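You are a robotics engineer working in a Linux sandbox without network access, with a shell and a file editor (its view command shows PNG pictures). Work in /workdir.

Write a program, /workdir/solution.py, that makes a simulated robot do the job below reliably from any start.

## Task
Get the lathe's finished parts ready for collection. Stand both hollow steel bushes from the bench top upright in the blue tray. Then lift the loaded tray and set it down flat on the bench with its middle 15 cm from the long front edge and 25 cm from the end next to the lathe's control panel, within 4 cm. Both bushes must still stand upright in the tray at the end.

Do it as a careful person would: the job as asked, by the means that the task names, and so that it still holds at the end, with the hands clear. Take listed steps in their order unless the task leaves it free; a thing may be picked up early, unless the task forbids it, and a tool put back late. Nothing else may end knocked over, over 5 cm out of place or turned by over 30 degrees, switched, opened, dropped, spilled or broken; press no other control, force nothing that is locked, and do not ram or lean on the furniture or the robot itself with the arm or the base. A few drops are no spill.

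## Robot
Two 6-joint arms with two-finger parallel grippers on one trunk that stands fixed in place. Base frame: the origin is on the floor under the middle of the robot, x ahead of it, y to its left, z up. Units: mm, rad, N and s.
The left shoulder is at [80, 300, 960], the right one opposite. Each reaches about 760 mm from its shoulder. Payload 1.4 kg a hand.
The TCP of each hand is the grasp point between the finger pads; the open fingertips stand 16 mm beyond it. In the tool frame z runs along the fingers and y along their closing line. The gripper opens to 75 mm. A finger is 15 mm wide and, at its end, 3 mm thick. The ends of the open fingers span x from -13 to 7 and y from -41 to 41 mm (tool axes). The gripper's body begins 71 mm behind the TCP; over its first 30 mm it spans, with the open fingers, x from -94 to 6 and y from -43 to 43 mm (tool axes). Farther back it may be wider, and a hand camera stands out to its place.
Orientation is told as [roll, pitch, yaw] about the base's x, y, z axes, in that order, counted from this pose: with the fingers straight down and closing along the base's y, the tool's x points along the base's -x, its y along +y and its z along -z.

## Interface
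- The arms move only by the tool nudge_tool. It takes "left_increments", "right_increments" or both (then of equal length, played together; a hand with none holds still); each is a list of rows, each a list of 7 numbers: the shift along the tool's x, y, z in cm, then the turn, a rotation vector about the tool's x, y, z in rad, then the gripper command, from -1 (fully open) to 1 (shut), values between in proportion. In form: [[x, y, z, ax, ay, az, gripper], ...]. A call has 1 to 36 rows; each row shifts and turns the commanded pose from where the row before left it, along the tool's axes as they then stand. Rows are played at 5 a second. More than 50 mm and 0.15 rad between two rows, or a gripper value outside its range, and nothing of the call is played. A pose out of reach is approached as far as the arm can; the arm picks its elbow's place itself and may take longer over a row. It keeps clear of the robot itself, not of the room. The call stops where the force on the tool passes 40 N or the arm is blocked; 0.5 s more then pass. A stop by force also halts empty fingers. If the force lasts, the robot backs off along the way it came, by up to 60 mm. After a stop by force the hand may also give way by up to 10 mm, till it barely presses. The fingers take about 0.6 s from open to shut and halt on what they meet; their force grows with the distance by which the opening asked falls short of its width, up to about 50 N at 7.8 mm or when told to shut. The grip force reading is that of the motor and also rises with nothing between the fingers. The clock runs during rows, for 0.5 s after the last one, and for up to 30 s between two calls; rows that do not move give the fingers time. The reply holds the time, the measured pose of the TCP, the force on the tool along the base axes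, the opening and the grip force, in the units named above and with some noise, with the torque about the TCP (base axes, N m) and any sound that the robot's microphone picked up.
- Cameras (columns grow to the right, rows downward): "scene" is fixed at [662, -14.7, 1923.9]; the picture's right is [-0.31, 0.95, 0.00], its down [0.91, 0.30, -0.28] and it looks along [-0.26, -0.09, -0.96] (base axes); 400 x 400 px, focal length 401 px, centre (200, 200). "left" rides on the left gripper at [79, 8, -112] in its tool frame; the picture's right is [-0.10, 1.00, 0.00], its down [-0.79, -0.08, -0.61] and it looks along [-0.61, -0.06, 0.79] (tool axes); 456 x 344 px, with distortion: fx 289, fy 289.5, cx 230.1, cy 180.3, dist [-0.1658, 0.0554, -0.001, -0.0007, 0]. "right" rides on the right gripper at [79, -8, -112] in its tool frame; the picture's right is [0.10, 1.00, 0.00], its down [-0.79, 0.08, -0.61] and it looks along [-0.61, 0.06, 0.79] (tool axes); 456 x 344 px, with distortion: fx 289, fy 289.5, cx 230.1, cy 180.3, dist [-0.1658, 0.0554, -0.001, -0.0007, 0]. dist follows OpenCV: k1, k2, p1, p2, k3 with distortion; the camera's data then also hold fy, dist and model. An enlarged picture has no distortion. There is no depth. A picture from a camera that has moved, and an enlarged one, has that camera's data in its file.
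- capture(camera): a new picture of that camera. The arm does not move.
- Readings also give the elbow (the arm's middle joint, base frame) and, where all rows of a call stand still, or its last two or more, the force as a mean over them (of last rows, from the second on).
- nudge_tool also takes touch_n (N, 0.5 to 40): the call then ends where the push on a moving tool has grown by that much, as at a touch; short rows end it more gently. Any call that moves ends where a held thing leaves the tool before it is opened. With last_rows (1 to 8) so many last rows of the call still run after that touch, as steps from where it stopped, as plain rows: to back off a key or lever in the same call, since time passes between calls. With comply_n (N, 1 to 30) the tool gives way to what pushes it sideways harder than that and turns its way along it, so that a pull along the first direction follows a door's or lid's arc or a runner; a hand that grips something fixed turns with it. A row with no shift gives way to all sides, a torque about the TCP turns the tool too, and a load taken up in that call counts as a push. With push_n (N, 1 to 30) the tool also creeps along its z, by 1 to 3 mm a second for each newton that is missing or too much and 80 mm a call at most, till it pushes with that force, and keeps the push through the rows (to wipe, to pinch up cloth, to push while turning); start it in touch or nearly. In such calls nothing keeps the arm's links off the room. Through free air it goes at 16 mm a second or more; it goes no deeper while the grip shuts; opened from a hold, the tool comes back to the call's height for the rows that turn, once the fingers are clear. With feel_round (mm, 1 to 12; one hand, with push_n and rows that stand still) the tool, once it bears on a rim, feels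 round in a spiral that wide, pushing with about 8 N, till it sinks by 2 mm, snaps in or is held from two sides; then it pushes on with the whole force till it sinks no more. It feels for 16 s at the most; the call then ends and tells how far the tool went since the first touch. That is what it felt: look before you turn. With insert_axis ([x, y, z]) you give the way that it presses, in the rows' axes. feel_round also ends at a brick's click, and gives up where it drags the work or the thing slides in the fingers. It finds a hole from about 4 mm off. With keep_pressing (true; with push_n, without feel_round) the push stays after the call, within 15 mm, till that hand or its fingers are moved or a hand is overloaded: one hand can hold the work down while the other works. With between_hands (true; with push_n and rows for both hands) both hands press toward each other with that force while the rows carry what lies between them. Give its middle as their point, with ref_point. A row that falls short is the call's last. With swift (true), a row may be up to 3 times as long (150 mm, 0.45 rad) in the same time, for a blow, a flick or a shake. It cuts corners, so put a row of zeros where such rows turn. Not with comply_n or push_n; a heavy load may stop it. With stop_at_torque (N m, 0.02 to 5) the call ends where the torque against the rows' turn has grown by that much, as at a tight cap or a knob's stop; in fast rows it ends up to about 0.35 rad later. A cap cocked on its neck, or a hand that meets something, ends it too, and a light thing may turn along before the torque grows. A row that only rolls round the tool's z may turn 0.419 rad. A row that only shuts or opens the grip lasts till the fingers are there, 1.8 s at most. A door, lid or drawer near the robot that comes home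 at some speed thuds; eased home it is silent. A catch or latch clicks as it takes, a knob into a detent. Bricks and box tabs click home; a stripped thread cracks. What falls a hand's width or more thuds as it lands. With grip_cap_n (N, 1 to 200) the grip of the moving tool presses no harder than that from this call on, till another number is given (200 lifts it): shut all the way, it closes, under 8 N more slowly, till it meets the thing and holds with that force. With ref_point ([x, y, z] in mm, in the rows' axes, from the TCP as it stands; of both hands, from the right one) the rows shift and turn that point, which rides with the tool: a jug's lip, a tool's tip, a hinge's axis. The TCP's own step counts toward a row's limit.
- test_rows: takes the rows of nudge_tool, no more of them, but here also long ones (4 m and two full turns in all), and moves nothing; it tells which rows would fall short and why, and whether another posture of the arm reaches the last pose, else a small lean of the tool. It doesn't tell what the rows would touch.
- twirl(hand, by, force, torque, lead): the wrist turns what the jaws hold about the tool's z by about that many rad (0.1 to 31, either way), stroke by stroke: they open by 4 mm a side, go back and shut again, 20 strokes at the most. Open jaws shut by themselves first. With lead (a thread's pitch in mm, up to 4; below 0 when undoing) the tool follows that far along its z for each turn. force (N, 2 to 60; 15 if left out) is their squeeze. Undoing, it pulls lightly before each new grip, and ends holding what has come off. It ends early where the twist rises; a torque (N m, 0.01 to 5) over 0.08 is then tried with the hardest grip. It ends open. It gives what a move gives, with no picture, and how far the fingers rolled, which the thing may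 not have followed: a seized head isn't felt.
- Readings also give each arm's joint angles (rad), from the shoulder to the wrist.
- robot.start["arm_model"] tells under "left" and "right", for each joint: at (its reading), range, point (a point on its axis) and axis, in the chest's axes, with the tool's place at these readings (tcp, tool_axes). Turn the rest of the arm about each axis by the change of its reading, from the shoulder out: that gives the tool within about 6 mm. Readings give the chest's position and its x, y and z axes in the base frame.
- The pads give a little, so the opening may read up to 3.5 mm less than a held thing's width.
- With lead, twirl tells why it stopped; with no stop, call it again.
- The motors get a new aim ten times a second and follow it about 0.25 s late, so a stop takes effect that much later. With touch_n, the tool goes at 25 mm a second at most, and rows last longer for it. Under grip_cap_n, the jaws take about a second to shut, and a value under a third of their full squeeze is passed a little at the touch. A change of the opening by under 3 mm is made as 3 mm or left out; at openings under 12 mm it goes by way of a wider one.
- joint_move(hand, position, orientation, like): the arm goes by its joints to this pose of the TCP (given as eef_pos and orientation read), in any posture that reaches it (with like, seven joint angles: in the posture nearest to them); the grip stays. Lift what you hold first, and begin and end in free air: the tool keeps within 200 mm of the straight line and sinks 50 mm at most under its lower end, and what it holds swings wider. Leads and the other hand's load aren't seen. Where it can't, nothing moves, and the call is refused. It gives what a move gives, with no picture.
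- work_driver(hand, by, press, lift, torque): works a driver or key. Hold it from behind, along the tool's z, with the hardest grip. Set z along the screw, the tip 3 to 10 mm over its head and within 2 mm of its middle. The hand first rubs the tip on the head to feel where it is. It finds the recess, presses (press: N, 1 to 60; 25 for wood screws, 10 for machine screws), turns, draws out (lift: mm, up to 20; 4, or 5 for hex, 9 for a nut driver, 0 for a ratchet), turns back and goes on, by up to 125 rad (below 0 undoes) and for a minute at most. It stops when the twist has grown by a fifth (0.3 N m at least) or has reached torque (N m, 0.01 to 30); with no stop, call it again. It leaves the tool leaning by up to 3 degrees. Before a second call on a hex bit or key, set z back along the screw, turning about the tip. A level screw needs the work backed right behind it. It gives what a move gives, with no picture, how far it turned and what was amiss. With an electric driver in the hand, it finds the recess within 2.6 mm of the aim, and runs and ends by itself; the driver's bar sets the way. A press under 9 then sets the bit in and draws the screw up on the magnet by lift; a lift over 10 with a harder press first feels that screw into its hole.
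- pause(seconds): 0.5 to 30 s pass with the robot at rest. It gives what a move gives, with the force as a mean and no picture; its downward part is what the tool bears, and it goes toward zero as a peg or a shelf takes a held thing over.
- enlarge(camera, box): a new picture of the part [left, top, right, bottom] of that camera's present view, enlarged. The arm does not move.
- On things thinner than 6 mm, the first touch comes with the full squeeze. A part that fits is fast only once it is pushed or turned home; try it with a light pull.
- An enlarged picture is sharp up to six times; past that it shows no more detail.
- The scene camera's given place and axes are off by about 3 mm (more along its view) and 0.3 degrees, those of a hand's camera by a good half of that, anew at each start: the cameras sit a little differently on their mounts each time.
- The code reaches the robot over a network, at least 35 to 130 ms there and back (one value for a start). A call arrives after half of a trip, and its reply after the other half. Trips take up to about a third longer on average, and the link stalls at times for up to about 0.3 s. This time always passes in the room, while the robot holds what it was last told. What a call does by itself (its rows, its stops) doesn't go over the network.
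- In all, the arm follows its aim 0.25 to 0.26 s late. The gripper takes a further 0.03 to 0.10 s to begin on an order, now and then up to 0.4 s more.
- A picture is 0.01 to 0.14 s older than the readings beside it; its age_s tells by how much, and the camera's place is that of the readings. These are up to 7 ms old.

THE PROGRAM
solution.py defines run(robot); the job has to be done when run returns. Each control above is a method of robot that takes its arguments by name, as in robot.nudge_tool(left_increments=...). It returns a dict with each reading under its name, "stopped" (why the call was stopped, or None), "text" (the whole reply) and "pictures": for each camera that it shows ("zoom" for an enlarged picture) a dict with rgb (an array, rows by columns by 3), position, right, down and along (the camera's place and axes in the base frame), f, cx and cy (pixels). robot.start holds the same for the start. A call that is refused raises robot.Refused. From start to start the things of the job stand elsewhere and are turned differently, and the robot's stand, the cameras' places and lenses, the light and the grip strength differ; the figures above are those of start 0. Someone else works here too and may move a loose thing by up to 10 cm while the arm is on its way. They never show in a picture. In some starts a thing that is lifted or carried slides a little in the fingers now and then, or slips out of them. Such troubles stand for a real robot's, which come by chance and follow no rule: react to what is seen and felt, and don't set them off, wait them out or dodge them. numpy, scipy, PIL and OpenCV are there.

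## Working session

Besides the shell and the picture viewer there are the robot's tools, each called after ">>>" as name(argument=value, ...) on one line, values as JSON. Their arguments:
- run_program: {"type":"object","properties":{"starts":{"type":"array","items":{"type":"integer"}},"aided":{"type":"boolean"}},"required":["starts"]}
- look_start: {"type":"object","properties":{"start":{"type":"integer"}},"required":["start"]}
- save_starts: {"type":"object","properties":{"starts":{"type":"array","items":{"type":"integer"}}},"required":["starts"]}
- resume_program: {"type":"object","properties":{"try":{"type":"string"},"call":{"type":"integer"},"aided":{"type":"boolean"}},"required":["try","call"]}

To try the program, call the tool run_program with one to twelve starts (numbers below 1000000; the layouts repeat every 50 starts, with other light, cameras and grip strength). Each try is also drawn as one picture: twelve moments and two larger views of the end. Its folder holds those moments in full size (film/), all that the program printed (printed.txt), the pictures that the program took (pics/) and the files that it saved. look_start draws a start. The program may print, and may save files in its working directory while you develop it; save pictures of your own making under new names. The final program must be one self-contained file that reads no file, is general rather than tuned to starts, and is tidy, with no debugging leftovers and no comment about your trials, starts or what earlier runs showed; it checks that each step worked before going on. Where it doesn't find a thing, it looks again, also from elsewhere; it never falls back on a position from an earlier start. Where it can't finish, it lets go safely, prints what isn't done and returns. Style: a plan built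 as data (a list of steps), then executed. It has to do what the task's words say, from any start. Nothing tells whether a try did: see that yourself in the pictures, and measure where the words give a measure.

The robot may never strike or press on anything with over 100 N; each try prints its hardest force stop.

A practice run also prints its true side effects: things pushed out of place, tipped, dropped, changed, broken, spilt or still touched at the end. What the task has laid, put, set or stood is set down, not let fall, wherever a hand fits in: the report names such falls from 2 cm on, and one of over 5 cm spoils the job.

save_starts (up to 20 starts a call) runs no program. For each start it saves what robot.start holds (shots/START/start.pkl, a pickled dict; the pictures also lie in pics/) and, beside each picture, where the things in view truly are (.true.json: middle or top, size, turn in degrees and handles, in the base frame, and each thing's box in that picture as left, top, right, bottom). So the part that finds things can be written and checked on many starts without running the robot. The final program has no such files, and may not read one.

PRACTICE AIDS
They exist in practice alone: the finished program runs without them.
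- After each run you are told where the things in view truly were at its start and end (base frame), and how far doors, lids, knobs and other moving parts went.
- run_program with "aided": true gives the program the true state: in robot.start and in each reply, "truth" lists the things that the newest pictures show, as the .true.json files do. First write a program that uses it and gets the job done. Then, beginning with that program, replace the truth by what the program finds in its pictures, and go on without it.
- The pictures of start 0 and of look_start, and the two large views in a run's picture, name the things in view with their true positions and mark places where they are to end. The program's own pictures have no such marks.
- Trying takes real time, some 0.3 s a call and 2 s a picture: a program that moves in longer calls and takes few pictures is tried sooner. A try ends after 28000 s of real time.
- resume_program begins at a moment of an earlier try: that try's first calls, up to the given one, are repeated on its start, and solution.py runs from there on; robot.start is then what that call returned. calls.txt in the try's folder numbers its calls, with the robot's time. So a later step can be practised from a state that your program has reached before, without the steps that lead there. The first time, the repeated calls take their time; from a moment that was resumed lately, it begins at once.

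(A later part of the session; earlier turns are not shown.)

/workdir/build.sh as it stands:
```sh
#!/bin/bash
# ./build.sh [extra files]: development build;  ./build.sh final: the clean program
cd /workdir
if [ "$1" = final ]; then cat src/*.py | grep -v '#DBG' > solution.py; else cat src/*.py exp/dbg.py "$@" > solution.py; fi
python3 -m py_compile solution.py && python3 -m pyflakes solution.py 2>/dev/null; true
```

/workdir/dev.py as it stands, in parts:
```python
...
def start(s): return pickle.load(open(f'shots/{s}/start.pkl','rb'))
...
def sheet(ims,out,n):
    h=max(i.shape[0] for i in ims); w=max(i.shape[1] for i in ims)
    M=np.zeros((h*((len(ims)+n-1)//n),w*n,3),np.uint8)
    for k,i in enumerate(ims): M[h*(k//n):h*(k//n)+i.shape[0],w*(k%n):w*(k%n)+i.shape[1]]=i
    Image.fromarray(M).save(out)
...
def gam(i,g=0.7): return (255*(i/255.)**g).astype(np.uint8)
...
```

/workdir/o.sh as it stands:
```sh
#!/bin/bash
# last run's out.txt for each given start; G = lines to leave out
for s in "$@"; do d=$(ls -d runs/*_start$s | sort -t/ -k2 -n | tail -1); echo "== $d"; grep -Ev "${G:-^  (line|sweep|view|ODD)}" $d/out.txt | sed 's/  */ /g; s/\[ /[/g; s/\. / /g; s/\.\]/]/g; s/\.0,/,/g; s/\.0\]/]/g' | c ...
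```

View /workdir/runs/041_start413/film.png

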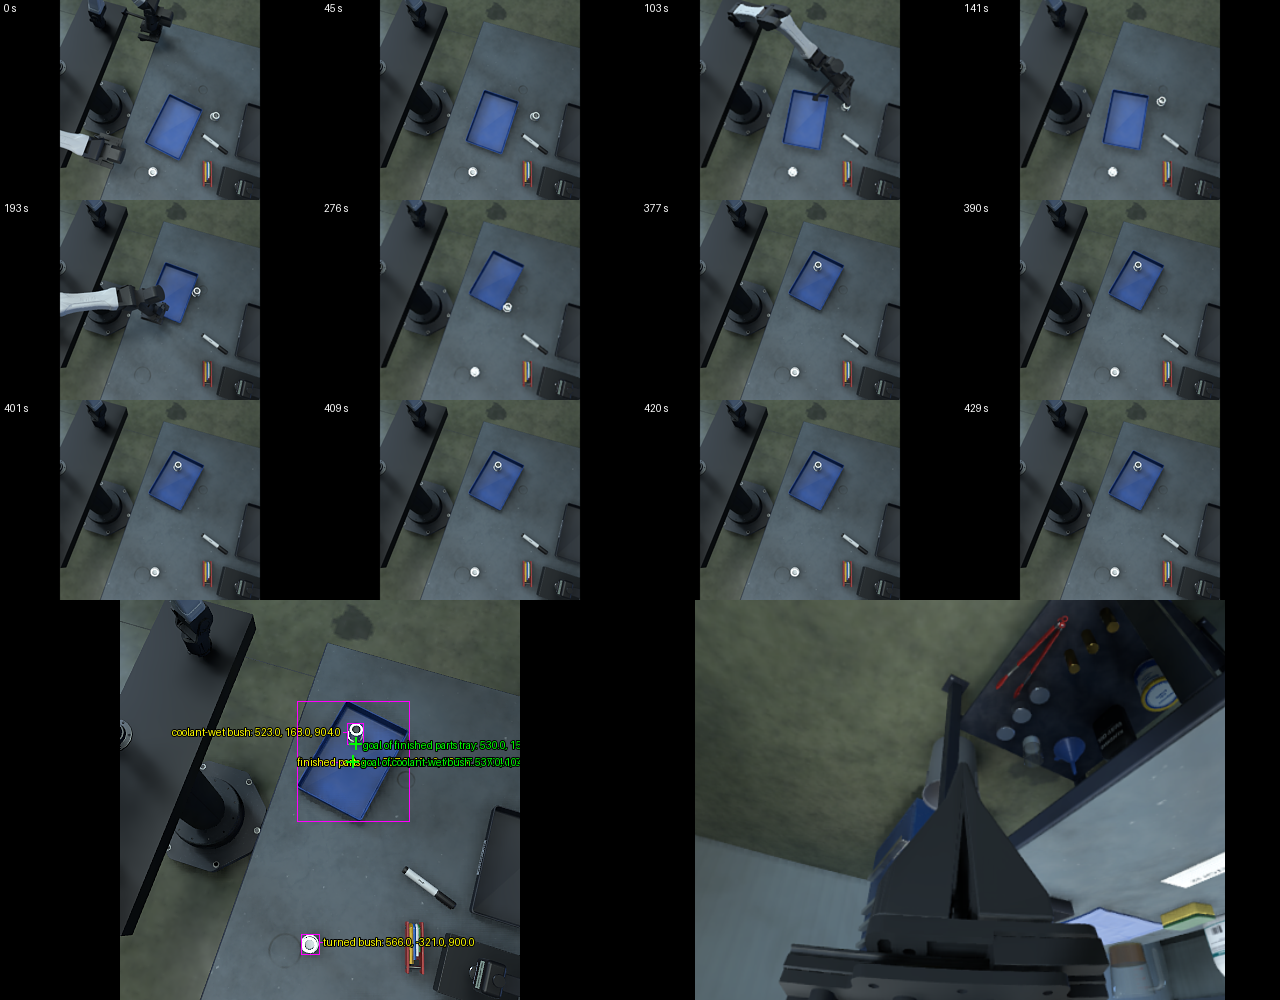

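```bash
cd /workdir && G='sweep|view|ODD' ./o.sh 413 | cut -c1-170 | sed -n "/cost 10.8 lean 52/,/TROUBLE/p"; G='sweep|view|ODD' ./o.sh 413 | cut -c1-170 | head -50 | grep -v "line\|learn"; ls runs/041_start413/pics | sed -n 1,200p | tr '\n' ' ' | cut -c1-1500
```

```text
PLAN [('right', array([557.6, -320 , 900 ]), 'cost 2.1 lean 38'), ('left', array([640.8, 73.5, 900 ]), 'cost 10.8 lean 52')] | carry 41.0 left [0 83.5 22.3]
 sight bush [1.6 -1.2 -2 ] [0.6 1.4 -0 ] 0.56 
 learn right [-2.6 1.5 1.5] [-0.2 -0.6 0 ]
 line right [521.1 -318.5 961.6] miss [1 0.9 -5.3] [0 0.6 0.1] trim [0 0 0] [0 0 0] q3 1.61
 sight bush [-1.6 -0.7 1 ] [-0.3 0 0 ] 0.64 
 learn right [-1 2.1 0.5] [-0.1 -0.6 -0 ]
 line right [538.2 -319.2 934.4] miss [1.2 1.1 -3.3] [-0.1 0.2 0.1] trim [0 0 0] [0 0 0] q3 1.61
 line right [538.2 -319.2 934.4] miss [-0.8 0.1 -1.2] [-0 0.3 0.1] trim [1.2 1.1 -3.3] [0 0 0] q3 1.61
 sight bush [1.6 0.1 -0.9] [0.3 -0.9 0 ] 0.70 
 learn right [-2.4 2.1 1.5] [-0.2 -0.2 0 ]
 line right [557.6 -320 909 ] miss [3.1 0 1.4] [0 -0.5 0.1] trim [1.2 1.1 -3.3] [0 0 0] q3 1.59
 grip 0 31.4 57.9
 way [18.6 18.6 39.6 39.6 39.6]
 line right [557.6 -320 927.6] miss [5.1 0.3 3.6] [-0.1 -2.2 0 ] trim [1.2 1.1 8.7] [0 0 0] q3 1.51
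 line right [546.7 -280.4 927.6] miss [0.1 2.7 -1.9] [0.1 -1.4 -0.3] trim [1.1 1.2 8.7] [0 0 0] q3 1.54
 line right [535.8 -240.8 948.6] miss [5.8 0.1 11.9] [0.1 -3 -0.5] trim [1 1.3 8.7] [0 0 0] q3 1.54
 line right [535.8 -240.8 948.6] miss [4.8 0.7 -1.5] [0.1 -2.9 -0.4] trim [1 1.3 20.6] [0 0 0] q3 1.50
 line right [524.8 -201.2 948.6] miss [2.4 3.2 -6.9] [0.7 -2.1 -0.4] trim [0.9 1.4 20.6] [0 0 0] q3 1.50
 line right [524.8 -201.2 948.6] miss [4.5 3.3 -1.1] [0.7 -2.5 -0.1] trim [0.9 1.4 13.6] [0 0 0] q3 1.52
 line right [513.9 -161.6 948.6] miss [4 5 -1.7] [0.9 -2.1 -0.3] trim [0.8 1.5 13.6] [0 0 0] q3 1.52
 tray [540.6 -24.8 880 ] 90.0 match 0.80 share 0.70 
 way [0 0 0]
 line right [513.9 -161.6 948.6] miss [4 4.8 -1.8] [0.9 -2.1 -0.3] trim [0.8 1.5 13.6] [0 0 0] q3 1.52
 line right [507.7 -128.3 948.6] miss [5.2 4.7 -5.5] [0.7 -1.7 -0.3] trim [0.7 1.5 13.6] [0 0 0] q3 1.47
 line right [507.7 -128.3 948.6] miss [4.3 4.4 -4.2] [0.6 -1.5 -0.4] trim [0.7 1.5 8.1] [0 0 0] q3 1.47
 line right [501.5 -95 948.6] miss [5.2 5 -0.5] [1 -2 -0.4] trim [0.6 1.6 8.1] [0 0 0] q3 1.40
 tray [536.6 39.2 880 ] 90.0 match 0.77 share 0.63 
 way [0 0 0]
 line right [501.5 -95 948.6] miss [5.1 4.9 -0.7] [1 -2 -0.4] trim [0.6 1.6 8.1] [0 0 0] q3 1.40
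 line right [496.6 -61.4 948.6] miss [4.3 5 -0.8] [0.7 -1.6 -0.4] trim [0.5 1.6 8.1] [0 0 0] q3 1.30
 line right [491.8 -27.7 948.6] miss [3.7 4.7 -1.4] [0.9 -1.6 -0.6] trim [0.4 1.6 8.1] [0 0 0] q3 1.15
 tray [541.9 102.5 880 ] 80.0 match 0.81 share 0.55 
TROUBLE the tray is no longer where it was
== runs/041_start413
 tray [588.5 -107.6 880 ] 80.0 match 0.98 share 1.00 
 bush [749.6 -10.6 900 ] 0.79 
 bush [557.2 -320.1 900 ] 0.83 
 front 180.0 [381.7 -23.8 880 ] 522.7647888744808
STEP find the tray's place on the bench
 end [635 392.7 880 ] 364.45852287486196
 goal [532.3 143.1 880 ]
 tray [588.5 -107.7 880 ] 80.0 match 0.98 share 1.00 
 bush [749.5 -10.6 900 ] 0.79 
 bush [557.8 -320.4 900 ] 0.83 
STEP stand the first bush in the tray
PLAN [('right', array([557.8, -320.4, 900 ]), 'cost 3.1 lean 43')] | carry 54.3 left [123.5 20 21.6]
 sight bush [-3.1 -1.6 14.7] [-0.9 -1.4 0 ] 0.48 
 sight bush [2.3 -1.6 -1.8] [0.3 -1.4 0 ] 0.42 
 sight bush [-1.8 -1.3 0.3] [1.7 -4 0 ] 0.35 
PULL r 756 cost -4.8 beyond 21 lean 72 [-35.1 48.7 -0 ] [0.4 1.3 0.7 -0.1 1.8 1.6]
 tray [575.7 -87.9 880 ] 90.0 match 0.97 share 1.00 
 bush [749.6 -10.6 900 ] 0.80 
 bush [557.8 -320.4 900 ] 0.83 
STEP stand the first bush in the tray
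PLAN [('right', array([557.8, -320.4, 900 ]), 'cost 3.1 lean 40')] | carry 54.2 left [123.5 20 21.6]
 sight bush [2.2 -1.7 0.4] [-0.3 0.9 0 ] 0.63 
 sight bush [0.5 0.2 -0.2] [-0.9 0 0 ] 0.59 
 sight bush [3.6 -1.3 -1.2] [-0.3 -0.9 0 ] 0.53 
PULL r 748 cost 9.4 beyond 21 lean 72 [-53.3 27.5 -0 ] [0.4 1.3 0.6 -0 1.8 1.6]
 tray [545 -87.7 880 ] 95.0 match 0.97 share 1.00 
 bush [721.4 -3.1 900 ] 0.81 
 bush [557.8 -320.4 900 ] 0.83 
000_left.json 000_left.png 000_right.json 000_right.png 000_scene.json 000_scene.png 008_scene.json 008_scene.png 009_zoom.json 009_zoom.png 010_zoom.json 010_zoom.png 011_scene.json 011_scene.png 012_zoom.json 012_zoom.png 013_zoom.json 013_zoom.png 016_zoom.json 016_zoom.png 018_zoom.json 018_zoom.png 021_zoom.json 021_zoom.png 030_scene.json 030_scene.png 031_zoom.json 031_zoom.png 032_zoom.json 032_zoom.png 035_zoom.json 035_zoom.png 038_zoom.json 038_zoom.png 040_zoom.json 040_zoom.png 051_scene.json 051_scene.png 052_zoom.json 052_zoom.png 053_zoom.json 053_zoom.png 056_zoom.json 056_zoom.png 059_zoom.json 059_zoom.png 061_zoom.json 061_zoom.png 071_scene.json 071_scene.png 072_zoom.json 072_zoom.png 073_zoom.json 073_zoom.png 076_zoom.json 076_zoom.png 078_zoom.json 078_zoom.png 080_zoom.json 080_zoom.png 090_scene.json 090_scene.png 091_zoom.json 091_zoom.png 092_zoom.json 092_zoom.png 095_zoom.json 095_zoom.png 097_zoom.json 097_zoom.png 099_zoom.json 099_zoom.png 108_scene.json 108_scene.png 109_zoom.json 109_zoom.png 110_zoom.json 110_zoom.png 112_zoom.json 112_zoom.png 114_zoom.json 114_zoom.png 117_zoom.json 117_zoom.png 128_scene.json 128_scene.png 133_scene.json 133_scene.png 137_scene.json 137_scene.png 152_scene.json 152_scene.png 153_zoom.json 153_zoom.png 154_zoom.json 154_zoom.png 156_zoom.json 156_zoom.png 158_zoom.json 158_zoom.png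 162_zoom.json 162_zoom.png 170_scene.json 170_scene.png 171_zoom.json 171_zoom.png 172_zoom.json 172_zoom.png 174_zoom.json 
```

```bash
cd /workdir && sed -n 20,30p runs/041_start413/calls.txt; sed -n 120,130p runs/041_start413/calls.txt; cat > exp/probe.py <<'E'
import pickle, numpy as np
def run(robot):
    out={'start':dict(robot.start)}
    for c in ('left','right','scene'):
        r=robot.capture(camera=c); out[c]=r['pictures'][c]
        if c=='scene':
            for a in r['truth']:
                if ('finished' in a['name'] or 'bush' in a['name']) and 'centre' in a: print({k:v for k,v in a.items() if k in('name','centre','yaw','tilt','foot_top_z','axes')})
    out['zoom']=robot.enlarge(camera='scene',box=[110,130,290,310])['pictures']['zoom']
    pickle.dump(out,open('probe.pkl','wb'))
    print([l for l in robot.start['text'].split('\n') if 'eef' in l or 'orient' in l])
E
cp exp/probe.py solution.py; grep -h "wanted" runs/03[123]*/out.txt runs/041*/out.txt | sed 's/.*miss//; s/[][]//g' | awk '{print int($3)}' | sort -n | uniq -c | tr '\n' ';' | sed 's/  */ /g'
```

```text
20 29.9 s nudge_tool
21 31.7 s nudge_tool
22 37.4 s nudge_tool
23 39.6 s nudge_tool
24 45.0 s nudge_tool
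25 45.1 s capture
26 46.3 s enlarge
27 46.4 s enlarge
28 54.6 s nudge_tool
29 54.6 s enlarge
30 56.0 s nudge_tool
120 201.3 s nudge_tool
121 202.8 s nudge_tool
122 204.4 s nudge_tool
123 206.0 s nudge_tool
124 207.6 s nudge_tool
125 208.3 s nudge_tool
126 211.5 s nudge_tool
127 212.4 s nudge_tool
128 213.4 s nudge_tool
129 216.7 s nudge_tool
130 216.7 s capture
 1 -17; 3 -9; 2 -8; 5 -6; 4 -5; 18 -4; 19 -3; 18 -2; 17 -1; 7 0;
```

>>> resume_program(try="runs/041_start413", call=25, aided=true)

```text
start 413: the program ran to its end; ended at 45 s after 4 calls; force stops 0; side effects: none; picture: runs/042_start413/film.png
truly, at the start (base frame, mm): turned bush middle [558.0, -323.0, 900.0], turned 87.0 degrees; finished parts tray top [588.0, -109.0, 882.0], turned -99.0 degrees; coolant-wet bush middle [751.0, -11.0, 900.0], turned 102.0 degrees; finished parts tray middle [588.0, -109.0, 894.0], turned -99.0 degrees
truly, at the end (base frame, mm): turned bush middle [558.0, -323.0, 900.0], turned 87.0 degrees; finished parts tray top [575.0, -90.0, 882.0], turned -92.0 degrees; coolant-wet bush middle [751.0, -11.0, 900.0], turned 102.0 degrees; finished parts tray middle [575.0, -90.0, 894.0], turned -92.0 degrees
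truly, parts that move: comparator plunger slides from 0 (shut) to 7 (open) mm: -0 at the start, -0 to -0 on the way, -0 at the end
{'name': 'turned bush', 'centre': [558.0, -323.0, 900.0], 'yaw': 87.0, 'tilt': 0, 'foot_top_z': [880.0, 920.0]}
{'name': 'coolant-wet bush', 'centre': [751.0, -11.0, 900.0], 'yaw': 102.0, 'tilt': 0, 'foot_top_z': [880.0, 920.0]}
{'name': 'finished parts tray', 'centre': [575.0, -90.0, 894.0], 'yaw': -92.0, 'tilt': 0, 'foot_top_z': [880.0, 908.0]}
[]
```

>>> resume_program(try="runs/041_start413", call=127, aided=true)

```text
start 413: the program ran to its end; ended at 213 s after 4 calls; force stops 0; side effects: done tray was dragged, not carried; picture: runs/043_start413/film.png
truly, at the start (base frame, mm): turned bush middle [558.0, -323.0, 900.0], turned 87.0 degrees; finished parts tray top [588.0, -109.0, 882.0], turned -99.0 degrees; coolant-wet bush middle [751.0, -11.0, 900.0], turned 102.0 degrees; finished parts tray middle [588.0, -109.0, 894.0], turned -99.0 degrees
truly, at the end (base frame, mm): turned bush middle [553.0, -321.0, 900.0], turned 90.0 degrees; finished parts tray top [544.0, -89.0, 882.0], turned -83.0 degrees; coolant-wet bush middle [641.0, 73.0, 900.0], turned 115.0 degrees; finished parts tray middle [544.0, -89.0, 894.0], turned -83.0 degrees; hex key set middle [780.0, -260.0, 894.0], turned -75.0 degrees; parts scale tare button middle [694.0, -545.0, 899.0], slid to -0.0 (shut 0.0, open 2.0); parts scale middle [780.0, -490.0, 889.0], turned -90.0 degrees; marker pen middle [780.0, -130.0, 889.0], turned -20.0 degrees; comparator plunger middle [893.0, -270.0, 1023.0], slid to -0.0 (shut 0.0, open 7.0); length comparator middle [920.0, -270.0, 985.0], turned -90.0 degrees; rubber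 stamp middle [840.0, -660.0, 919.0], turned -90.0 degrees
truly, parts that move: comparator plunger slides from 0 (shut) to 7 (open) mm: -0 at the start, -0 to -0 on the way, -0 at the end; parts scale tare button slides from 0 (shut) to 2 (open) mm: -0 at the start, -0 to -0 on the way, -0 at the end
{'name': 'turned bush', 'centre': [553.0, -321.0, 900.0], 'yaw': 90.0, 'tilt': 0, 'foot_top_z': [880.0, 920.0]}
{'name': 'coolant-wet bush', 'centre': [641.0, 73.0, 900.0], 'yaw': 115.0, 'tilt': 0, 'foot_top_z': [880.0, 920.0]}
{'name': 'finished parts tray', 'centre': [544.0, -89.0, 894.0], 'yaw': -83.0, 'tilt': 0, 'foot_top_z': [880.0, 908.0]}
['left_eef_pos: [175.9, 542.4, 1015.1]', 'left_orientation: [-0.009, -0.295, 1.136]', 'right_eef_pos: [553.6, -321.6, 908.1]', 'right_orientation: [0.0, -0.632, -0.047]']
```

```bash
cd /workdir && sed -n 8,24p runs/041_start413/calls.txt | tr '\n' ';'; echo; sed -n 96,119p runs/041_start413/calls.txt | tr '\n' ';'; G='view|ODD' ./o.sh 413 >/dev/null 2>&1; grep -n "line left\|PULL\|learn" runs/041_start413/out.txt | head -14 | cut -c1-190 | sed 's/  */ /g'
```

```text
8 10.5 s enlarge;9 10.6 s enlarge;10 13.3 s capture;11 14.4 s enlarge;12 14.5 s enlarge;13 22.7 s nudge_tool;14 22.8 s enlarge;15 24.0 s nudge_tool;16 24.1 s enlarge;17 25.2 s nudge_tool;18 26.0 s nudge_tool;19 26.0 s enlarge;20 29.9 s nudge_tool;21 31.7 s nudge_tool;22 37.4 s nudge_tool;23 39.6 s nudge_tool;24 45.0 s nudge_tool;
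96 177.8 s nudge_tool;97 177.8 s enlarge;98 179.2 s nudge_tool;99 180.3 s nudge_tool;100 181.5 s nudge_tool;101 182.7 s nudge_tool;102 184.0 s nudge_tool;103 185.0 s nudge_tool;104 186.2 s nudge_tool;105 186.9 s nudge_tool;106 188.1 s nudge_tool;107 188.2 s capture;108 189.3 s nudge_tool;109 190.4 s nudge_tool;110 191.2 s nudge_tool;111 192.4 s nudge_tool;112 192.7 s capture;113 193.8 s nudge_tool;114 195.1 s nudge_tool;115 196.2 s nudge_tool;116 196.3 s capture;117 197.4 s nudge_tool;118 198.9 s nudge_tool;119 199.7 s nudge_tool;20: learn left [ 2.9 2.7 -14.2] [0.1 0.7 0. ]
21: line left [704.7 2.2 958.9] miss [ 0.6 -0.7 -3.5] [-0.2 -0.3 0.3] trim [0. 0. 0.] [0. 0. 0.] q3 1.24
24: learn left [ 0.7 3.6 -11.9] [-0.3 1.1 -0. ]
25: line left [716.6 -3.1 948.9] miss [-0.7 -2.1 -7.2] [ 0.2 0.5 -0.1] trim [0. 0. 0.] [0. 0. 0.] q3 1.13
26: line left [716.6 -3.1 948.9] miss [-0.4 -0.7 1. ] [-0. 0. -0.] trim [-0.7 -2.1 -7.2] [0. 0. 0.] q3 1.13
29: learn left [ 2.7 6.6 -11.4] [-1.6 2.3 -0. ]
30:PULL r 756 cost -4.8 beyond 21 lean 72 [-35.1 48.7 -0. ] [ 0.4 1.3 0.7 -0.1 1.8 1.6]
31: line left [751.6 -21. 941.9] miss [ 0.1 -1. -2.3] [ 0.4 0.7 -0.2] trim [-0.7 -2.1 -7.2] [0. 0. 0.] q3 0.67
32: line left [751.6 -21. 913.9] miss [ -1.5 1.9 -14.6] [ 0.9 1.6 -0.1] trim [-0.7 -2.1 -7.2] [0. 0. 0.] q3 0.68
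33: line left [716.6 27.7 913.9] miss [ -2.5 11.5 -18.3] [2.5 3.6 0.2] trim [-0.6 -2.2 -7.2] [0. 0. 0.] q3 1.23
34: line left [716.6 27.7 973.9] miss [ 2.7 5. 22.2] [ 0.1 -1.1 0.1] trim [-0.6 -2.2 -7.2] [0. 0. 0.] q3 1.20
44: learn right [-1.9 2.5 -0.8] [-0. -0.4 0. ]
49: learn right [-2.5 2.1 -0.7] [ 0.3 -0.5 -0. ]
53: learn right [-5.1 4.5 0.8] [ 0.5 -0.2 -0. ]
```

>>> resume_program(try="runs/041_start413", call=21, aided=true)

```text
start 413: the program ran to its end; ended at 32 s after 4 calls; force stops 0; side effects: done tray is still touched; picture: runs/044_start413/film.png
truly, at the start (base frame, mm): turned bush middle [558.0, -323.0, 900.0], turned 87.0 degrees; finished parts tray top [588.0, -109.0, 882.0], turned -99.0 degrees; coolant-wet bush middle [751.0, -11.0, 900.0], turned 102.0 degrees; finished parts tray middle [588.0, -109.0, 894.0], turned -99.0 degrees
truly, at the end (base frame, mm): turned bush middle [558.0, -323.0, 900.0], turned 87.0 degrees; finished parts tray top [588.0, -109.0, 882.0], turned -99.0 degrees; coolant-wet bush middle [751.0, -11.0, 900.0], turned 102.0 degrees; finished parts tray middle [588.0, -109.0, 894.0], turned -99.0 degrees; marker pen middle [780.0, -130.0, 889.0], turned -20.0 degrees; inspection tray middle [960.0, -30.0, 894.0], turned -90.0 degrees; hex key set middle [780.0, -260.0, 894.0], turned -75.0 degrees; length comparator middle [920.0, -270.0, 985.0], turned -90.0 degrees; comparator plunger middle [893.0, -270.0, 1023.0], slid to -0.0 (shut 0.0, open 7.0)
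truly, parts that move: comparator plunger slides from 0 (shut) to 7 (open) mm: -0 at the start, -0 to -0 on the way, -0 at the end
{'name': 'turned bush', 'centre': [558.0, -323.0, 900.0], 'yaw': 87.0, 'tilt': 0, 'foot_top_z': [880.0, 920.0]}
{'name': 'coolant-wet bush', 'centre': [751.0, -11.0, 900.0], 'yaw': 102.0, 'tilt': 0, 'foot_top_z': [880.0, 920.0]}
{'name': 'finished parts tray', 'centre': [588.0, -109.0, 894.0], 'yaw': -99.0, 'tilt': 0, 'foot_top_z': [880.0, 908.0]}
['left_eef_pos: [747.7, -27.9, 939.8]', 'left_orientation: [-1.333, -0.005, 1.389]', 'right_eef_pos: [174.5, -544.3, 1020.4]', 'right_orientation: [0.0, -0.3, -1.136]']
```

>>> resume_program(try="runs/041_start413", call=106, aided=true)

```text
start 413: the program ran to its end; ended at 189 s after 4 calls; force stops 0; side effects: bush is still touched; done tray was dragged, not carried; picture: runs/045_start413/film.png
truly, at the start (base frame, mm): turned bush middle [558.0, -323.0, 900.0], turned 87.0 degrees; finished parts tray top [588.0, -109.0, 882.0], turned -99.0 degrees; coolant-wet bush middle [751.0, -11.0, 900.0], turned 102.0 degrees; finished parts tray middle [588.0, -109.0, 894.0], turned -99.0 degrees
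truly, at the end (base frame, mm): turned bush middle [516.0, -165.0, 927.0], turned 85.0 degrees; finished parts tray top [544.0, -89.0, 882.0], turned -83.0 degrees; coolant-wet bush middle [641.0, 73.0, 900.0], turned 115.0 degrees; finished parts tray middle [544.0, -89.0, 894.0], turned -83.0 degrees; inspection bench top [740.0, -410.0, 880.0], turned -90.0 degrees; marker pen middle [780.0, -130.0, 889.0], turned -20.0 degrees; hex key set middle [780.0, -260.0, 894.0], turned -75.0 degrees; comparator plunger middle [893.0, -270.0, 1023.0], slid to -0.0 (shut 0.0, open 7.0); length comparator middle [920.0, -270.0, 985.0], turned -90.0 degrees; parts scale middle [780.0, -490.0, 889.0], turned -90.0 degrees
truly, parts that move: comparator plunger slides from 0 (shut) to 7 (open) mm: -0 at the start, -0 to -0 on the way, -0 at the end
{'name': 'turned bush', 'centre': [516.0, -165.0, 927.0], 'yaw': 85.0, 'tilt': 1, 'foot_top_z': [907.0, 947.0]}
{'name': 'coolant-wet bush', 'centre': [641.0, 73.0, 900.0], 'yaw': 115.0, 'tilt': 0, 'foot_top_z': [880.0, 920.0]}
{'name': 'finished parts tray', 'centre': [544.0, -89.0, 894.0], 'yaw': -83.0, 'tilt': 0, 'foot_top_z': [880.0, 908.0]}
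['left_eef_pos: [176.2, 542.6, 1015.1]', 'left_orientation: [-0.011, -0.295, 1.136]', 'right_eef_pos: [514.5, -164.6, 955.8]', 'right_orientation: [0.005, -0.626, -0.047]']
```

```bash
cd /workdir && cat > t19.py <<'E'
from dev import *
import glob
d=sorted(glob.glob('runs/0*_start413/probe.pkl'))[-2:]
a,b=[pickle.load(open(f,'rb')) for f in d]
o=sorted(glob.glob('runs/041_start413/pics/*_scene.png'))
im=np.array(Image.open('runs/041_start413/pics/128_scene.png'))[130:310,110:290]
sheet([gam(a['zoom']['rgb']),gam(a['left']['rgb']),gam(b['right']['rgb']),gam(b['zoom']['rgb']),cv2.resize(gam(im[...,:3]),(400,400),interpolation=cv2.INTER_CUBIC)],'v.png',3)
E
python3 t19.py
```

```text
(no output)
```

View /workdir/v.png

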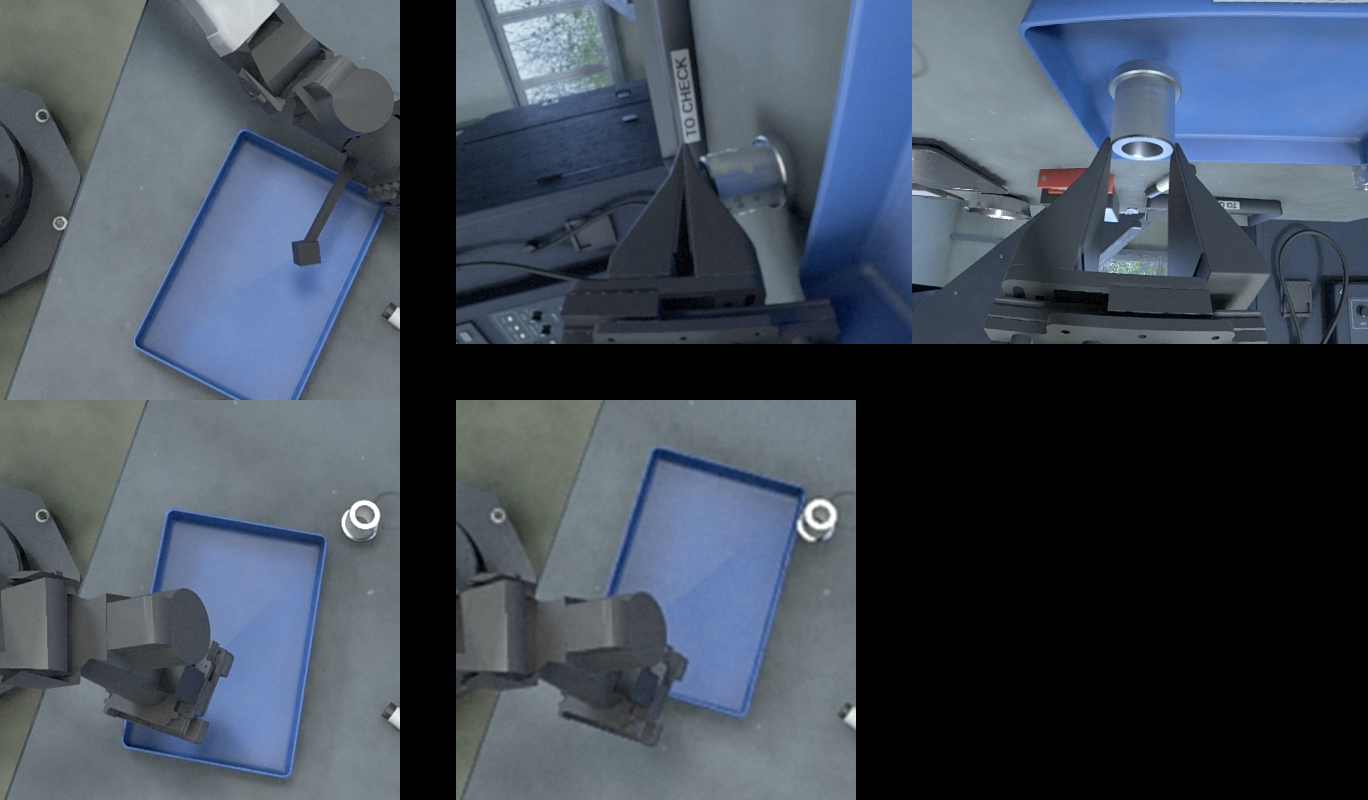

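```bash
cd /workdir && ./build.sh && wc -l src/*.py && cat src/a_core.py src/b_bush.py
```

```text
  132 src/a_core.py
  156 src/b_bush.py
  173 src/c_scene.py
  227 src/d_arm.py
  346 src/e_plan.py
  388 src/f_job.py
 1422 total
from collections import namedtuple
from contextlib import suppress
from copy import copy
from functools import lru_cache, partial
from itertools import product

import cv2
import numpy as np
from scipy import ndimage
from scipy.optimize import least_squares
from scipy.spatial.transform import Rotation

UP = np.array([0.0, 0.0, 1.0])
TOOL_DOWN = np.diag([-1.0, 1.0, -1.0])
SIDE = {"left": 1, "right": -1}

# Arm: shoulder offset, upper arm, forearm (across, along), wrist link, TCP in the wrist's frame.
SHOULDER, UPPER, FORE_X, FORE_Z, WRIST = 20.0, 264.0, 60.0, 245.0, 74.1
TCP_OFFSET = np.array([44.05, 0.0, 166.1])
FORE, FORE_BEND = np.hypot(FORE_X, FORE_Z), np.arctan2(FORE_X, FORE_Z)
JOINT_MIN = np.array([-2.5, -1.5, 0.44, -1.5, 0.08, -2.02])
JOINT_MAX = np.array([2.5, 2.02, 2.72, 1.5, 3.06, 2.02])


def turn(vector):
    """Rotation matrix of a rotation vector."""
    return cv2.Rodrigues(np.asarray(vector, float))[0]


def turn_between(a, b):
    """Rotation vector, in a's own axes, that takes the frame a to b."""
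    return Rotation.from_matrix(a.T @ b).as_rotvec()


def heading(angle):
    return np.array([np.cos(angle), np.sin(angle), 0.0])


def between(start, end, count):
    """So many even steps from one pose to another, the start left out."""
    twist = turn_between(start[1], end[1])
    return [(start[0] + (end[0] - start[0]) * s, start[1] @ turn(twist * s)) for s in np.arange(1, count + 1) / count]


def step_count(start, end, shift, angle):
    """How many steps of at most this shift and angle lead from one pose to another."""
    return int(max(np.linalg.norm(end[0] - start[0]) / shift, np.linalg.norm(turn_between(start[1], end[1])) / angle)) + 1


def tool_frame(yaw, lean, roll=0.0):
    """Tool axes with the fingers leaning from straight down toward the heading yaw."""
    return turn(UP * yaw) @ turn([0, -lean, 0]) @ TOOL_DOWN @ turn(UP * roll)


def arm_root(hand):
    return np.array([60.0, 300.0 * SIDE[hand], 960.0])


def bearing(hand, point):
    """Heading and level distance of a point from the arm's root."""
    d = np.asarray(point)[:2] - arm_root(hand)[:2]
    return np.arctan2(d[1], d[0]), np.hypot(*d)


def forward(hand, q):
    """TCP position and tool axes at the joint angles q."""
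    s = SIDE[hand]
    R = turn(-s * q[0] * UP)
    p = arm_root(hand) + R @ [SHOULDER, 0, 0]
    for angle, link in zip(q[1:4], ([0, 0, UPPER], [-FORE_X, 0, FORE_Z], [0, 0, WRIST])):
        R = R @ turn([0, angle, 0])
        p = p + R @ link
    R = R @ turn([-s * (q[4] - np.pi / 2), 0, 0]) @ turn(-s * q[5] * UP)
    return p + R @ TCP_OFFSET, R


def inverse(hand, p, R):
    """Joint angles, elbow up, for a pose of the TCP; None where there are none."""
    s = SIDE[hand]
    wrist = p - R @ TCP_OFFSET - arm_root(hand)
    azimuth = np.arctan2(wrist[1], wrist[0])
    local = turn(-azimuth * UP) @ R
    pitch = np.arctan2(local[0, 2], local[2, 2]) % (2 * np.pi)
    local = turn([0, -pitch, 0]) @ local
    swing = np.arctan2(-local[1, 2], local[2, 2])
    roll = np.arctan2(-local[0, 1], local[0, 0])
    r = np.hypot(*wrist[:2]) - SHOULDER - WRIST * np.sin(pitch)
    z = wrist[2] - WRIST * np.cos(pitch)
    cosine = (r * r + z * z - UPPER ** 2 - FORE ** 2) / (2 * UPPER * FORE)
    if abs(cosine) > 1:
        return None
    bend = np.arccos(cosine)
    lift = np.arctan2(r, z) - np.arctan2(FORE * np.sin(bend), UPPER + FORE * np.cos(bend))
    elbow = bend + FORE_BEND
    q = np.array([-s * azimuth, lift, elbow, pitch - lift - elbow, np.pi / 2 - s * swing, -s * roll])
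    return q if (q >= JOINT_MIN).all() and (q <= JOINT_MAX).all() else None


def project(view, points):
    """Pixel positions (array indices) of points of the base frame in a picture."""
    d = np.asarray(points, float) - view["position"]
    depth = np.maximum(d @ view["along"], 1.0)
    x, y = d @ view["right"] / depth, d @ view["down"] / depth
    if view.get("dist") is not None:
        k1, k2, p1, p2, k3 = view["dist"]
        r = np.minimum(x * x + y * y, 2.0)
        g = 1 + r * (k1 + r * (k2 + r * k3))
        x, y = x * g + 2 * p1 * x * y + p2 * (r + 2 * x * x), y * g + p1 * (r + 2 * y * y) + 2 * p2 * x * y
    return np.stack([view["cx"] + view["f"] * x, view["cy"] + view.get("fy", view["f"]) * y], -1) - 0.5


def sight_lines(view, pixels):
    """Directions in the base frame along which a picture sees these pixels."""
    fy = view.get("fy", view["f"])
    xy = (np.asarray(pixels, float) + 0.5 - [view["cx"], view["cy"]]) / [view["f"], fy]
    if view.get("dist") is not None:
        flat = cv2.undistortPoints(xy.reshape(-1, 1, 2), np.eye(3), np.asarray(view["dist"], float))
        xy = flat.reshape(xy.shape)
    return xy[..., :1] * view["right"] + xy[..., 1:] * view["down"] + view["along"]


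def onto_plane(view, pixels, z):
    lines = sight_lines(view, pixels)
    return view["position"] + lines * (z - view["position"][2]) / lines[..., 2:]


def sample(image, pixels):
    """Bilinear values of an image at an array of pixel positions; NaN outside it."""
    grid = np.asarray(pixels, np.float32).reshape(-1, pixels.shape[-2], 2)
    values = cv2.remap(image.astype(np.float32), grid, None, cv2.INTER_LINEAR,
                       borderMode=cv2.BORDER_CONSTANT, borderValue=(np.nan,) * 3)
    return values.reshape(pixels.shape[:-1] + image.shape[2:])


# ---------------------------------------------------------------- seeing bushes

BENCH_Z = 880.0
BUSH_RADIUS, BUSH_HEIGHT, BORE_RADIUS, FLANGE_RADIUS, FLANGE_HEIGHT = 16.0, 40.0, 10.0, 19.5, 7.0
LYING_TILT, LYING_HEIGHT = np.radians(96), 17.5


class Bush:
    """A bush by its middle and its axis, which points away from the flange."""

    def __init__(self, middle, axis=UP):
        self.middle, self.axis = middle, axis

    @classmethod
    def standing(cls, ground):
        return cls(ground + BUSH_HEIGHT / 2 * UP)

    @classmethod
    def lying(cls, ground, yaw):
        return cls(ground + LYING_HEIGHT * UP, np.sin(LYING_TILT) * heading(yaw) + np.cos(LYING_TILT) * UP)

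    @property
    def upright(self):
        return self.axis[2] > 0.7

    @property
    def foot(self):
        return self.middle - self.axis * BUSH_HEIGHT / 2

    @property
    def yaw(self):
        return np.arctan2(self.axis[1], self.axis[0])

    @property
    def frame(self):
        return turn(UP * self.yaw) @ turn([0, np.arccos(np.clip(self.axis[2], -1, 1)), 0])

    def rims(self):
        """Points round both its ends."""
        ends = ((FLANGE_RADIUS, 0), (BUSH_RADIUS, BUSH_HEIGHT))
        points = [radius * heading(a) + z * UP for radius, z in ends for a in np.arange(12) * np.pi / 6]
        return self.foot + np.array(points) @ self.frame.T

    def edges(self, eye):
        """Points, counted from its middle, and tangents of the edges that it shows from eye."""
        toward = (eye - self.middle) @ self.frame
        front = np.arctan2(toward[1], toward[0])
        slope = np.hypot(*toward[:2]) / max(abs(toward[2]), 1e-3)
        if toward[2] > 0:
            arcs = ((BUSH_RADIUS - 0.9, BUSH_HEIGHT, 36, np.pi), (BORE_RADIUS, BUSH_HEIGHT, 30, np.pi),
                    (FLANGE_RADIUS - 0.8, FLANGE_HEIGHT, 22, 1.9), (FLANGE_RADIUS, 0.5, 10, 1.5))
        else:
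            arcs = ((FLANGE_RADIUS - 0.4, 0, 40, np.pi), (FLANGE_RADIUS, FLANGE_HEIGHT - 0.5, 18, 1.5),
                    (BUSH_RADIUS, BUSH_HEIGHT - 0.5, 16, 1.5))
        points, tangents = [], []
        for radius, z, count, half in arcs:
            count = int(count * (np.clip(2.5 / (slope + 1e-3), 0.35, 1) if half == np.pi else 1))
            for a in front + half * (2 * (np.arange(count) + 0.5) / count - 1):
                points.append(radius * heading(a) + z * UP)
                tangents.append(heading(a + np.pi / 2))
        sides = [(BUSH_RADIUS, z) for z in np.linspace(FLANGE_HEIGHT + 3, BUSH_HEIGHT - 3, int(min(12, 9 * slope)))]
        for radius, z in sides + [(FLANGE_RADIUS, z) for z in (2, 3.5, 5) if slope > 2]:
            for a in (front - 1.5, front + 1.5):
                points.append(radius * heading(a) + z * UP)
                tangents.append(UP)
        return (np.array(points) - UP * BUSH_HEIGHT / 2) @ self.frame.T, np.array(tangents) @ self.frame.T


def edge_field(view, blur):
    """Strength and direction of a picture's edges, as (strength, cos 2a, sin 2a) * strength."""
    image = cv2.GaussianBlur(np.sqrt(view["rgb"].astype(np.float32) + 4), (0, 0), blur)
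    gx, gy = (cv2.Sobel(image, cv2.CV_32F, *order) for order in ((1, 0), (0, 1)))
    xx, yy, xy = (gx * gx).sum(2), (gy * gy).sum(2), (gx * gy).sum(2)
    size = np.sqrt(xx + yy) + 1e-6
    strength = size / (size + max(4 * np.median(size), np.percentile(size, 90))) * ~view.get("hidden", np.False_)
    return np.dstack([strength, strength * (xx - yy) / size ** 2, strength * 2 * xy / size ** 2])


def edge_match(view, field, points, tangents):
    """Mean agreement of model edges (last two axes of points) with a picture's edges."""
    pixels = project(view, points)
    along = project(view, points + tangents) - pixels
    along /= np.linalg.norm(along, axis=-1, keepdims=True) + 1e-9
    f = np.nan_to_num(sample(field, pixels))
    return np.mean(f[..., 1] * (along[..., 1] ** 2 - along[..., 0] ** 2) - 2 * f[..., 2] * along[..., 0] * along[..., 1], -1)


def grid(*axes):
    return np.stack(np.meshgrid(*axes, indexing="ij"), -1).reshape(-1, len(axes))


def climb(score, start, steps, rounds=4):
    """Local maximum of a function that scores many parameter rows at once."""
    best, steps = np.array(start, float), np.array(steps, float)
    moves = grid(*[(0, -1, 1) if step else (0,) for step in steps])
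    for _ in range(rounds):
        for _ in range(12):
            values = score(best + moves * steps)
            pick = int(np.argmax(values))
            if pick == 0:
                break
            best += moves[pick] * steps
        steps /= 2
    return best, float(values[pick])


def tipped(points, tilts):
    """Points turned by each of the small rotation vectors in tilts."""
    return points @ Rotation.from_rotvec(tilts).as_matrix().transpose(0, 2, 1)


def fit_bush(view, guesses, in_sight, span, depth=0.0, tilt=0.0):
    """The bush that best matches a picture within span of one of the guesses, and that match.

    in_sight tells for an eye and an array of points which of them can be seen.
    With depth, its distance from the camera may differ that much; else it keeps to the guess's height.
    With tilt, its axis may differ by about that many rad.
    """
    toward = view["position"] - guesses[0].middle
    distance = np.linalg.norm(toward)
    toward /= distance
    across = np.cross(UP, toward)
    across /= np.linalg.norm(across)
    axes = np.array([across, np.cross(toward, across), toward] if depth else np.eye(3))
    coarse, fine = (edge_field(view, max(blur * view["f"] / distance, 0.7)) for blur in (0.7, 0.3))
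    models = []
    for guess in guesses:
        points, tangents = guess.edges(view["position"])
        shown = in_sight(view["position"], guess.middle + points)
        models.append((guess, points[shown], tangents[shown]) if shown.sum() > 20 else (guess, points, tangents))

    def posed(guess, points, rows):
        pivot = guess.axis * BUSH_HEIGHT / 4
        return tipped(points - pivot, rows[:, 3:] @ guess.frame.T[:2]) + pivot + guess.middle + (rows[:, :3] @ axes)[:, None]

    def score(field, model, rows):
        guess, points, tangents = model
        match = edge_match(view, field, posed(guess, points, rows), tangents)
        return match - 0.02 * (rows[:, 3:] ** 2).sum(1) / max(tilt, 1e-3) ** 2

    shifts = np.arange(-span, span + 0.1, 1.5)
    rows = grid(shifts, shifts, np.arange(-depth, depth + 0.1, distance / 20), [0], [0])
    values = np.array([np.concatenate([score(coarse, model, part) for part in np.array_split(rows, len(rows) // 4000 + 1)])
                       for model in models])
    steps = np.array([1, 1, distance / 40 if depth else 0, tilt / 2, tilt / 2])
    fits = []
    for _ in range(3 + len(models) // 2):
        which, index = np.unravel_index(np.argmax(values), values.shape)
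        values[which, np.abs(rows[:, :2] - rows[index, :2]).max(1) < 2] = -1
        row, _ = climb(partial(score, coarse, models[which]), rows[index], steps, 2)
        fits.append((guesses[which], *climb(partial(score, fine, models[which]), row, steps / 2, 3)))
    guess, row, match = max(fits, key=lambda fit: fit[2])
    middle, tip = posed(guess, np.array([np.zeros(3), guess.axis]), row[None])[0]
    return Bush(middle, tip - middle), match
```

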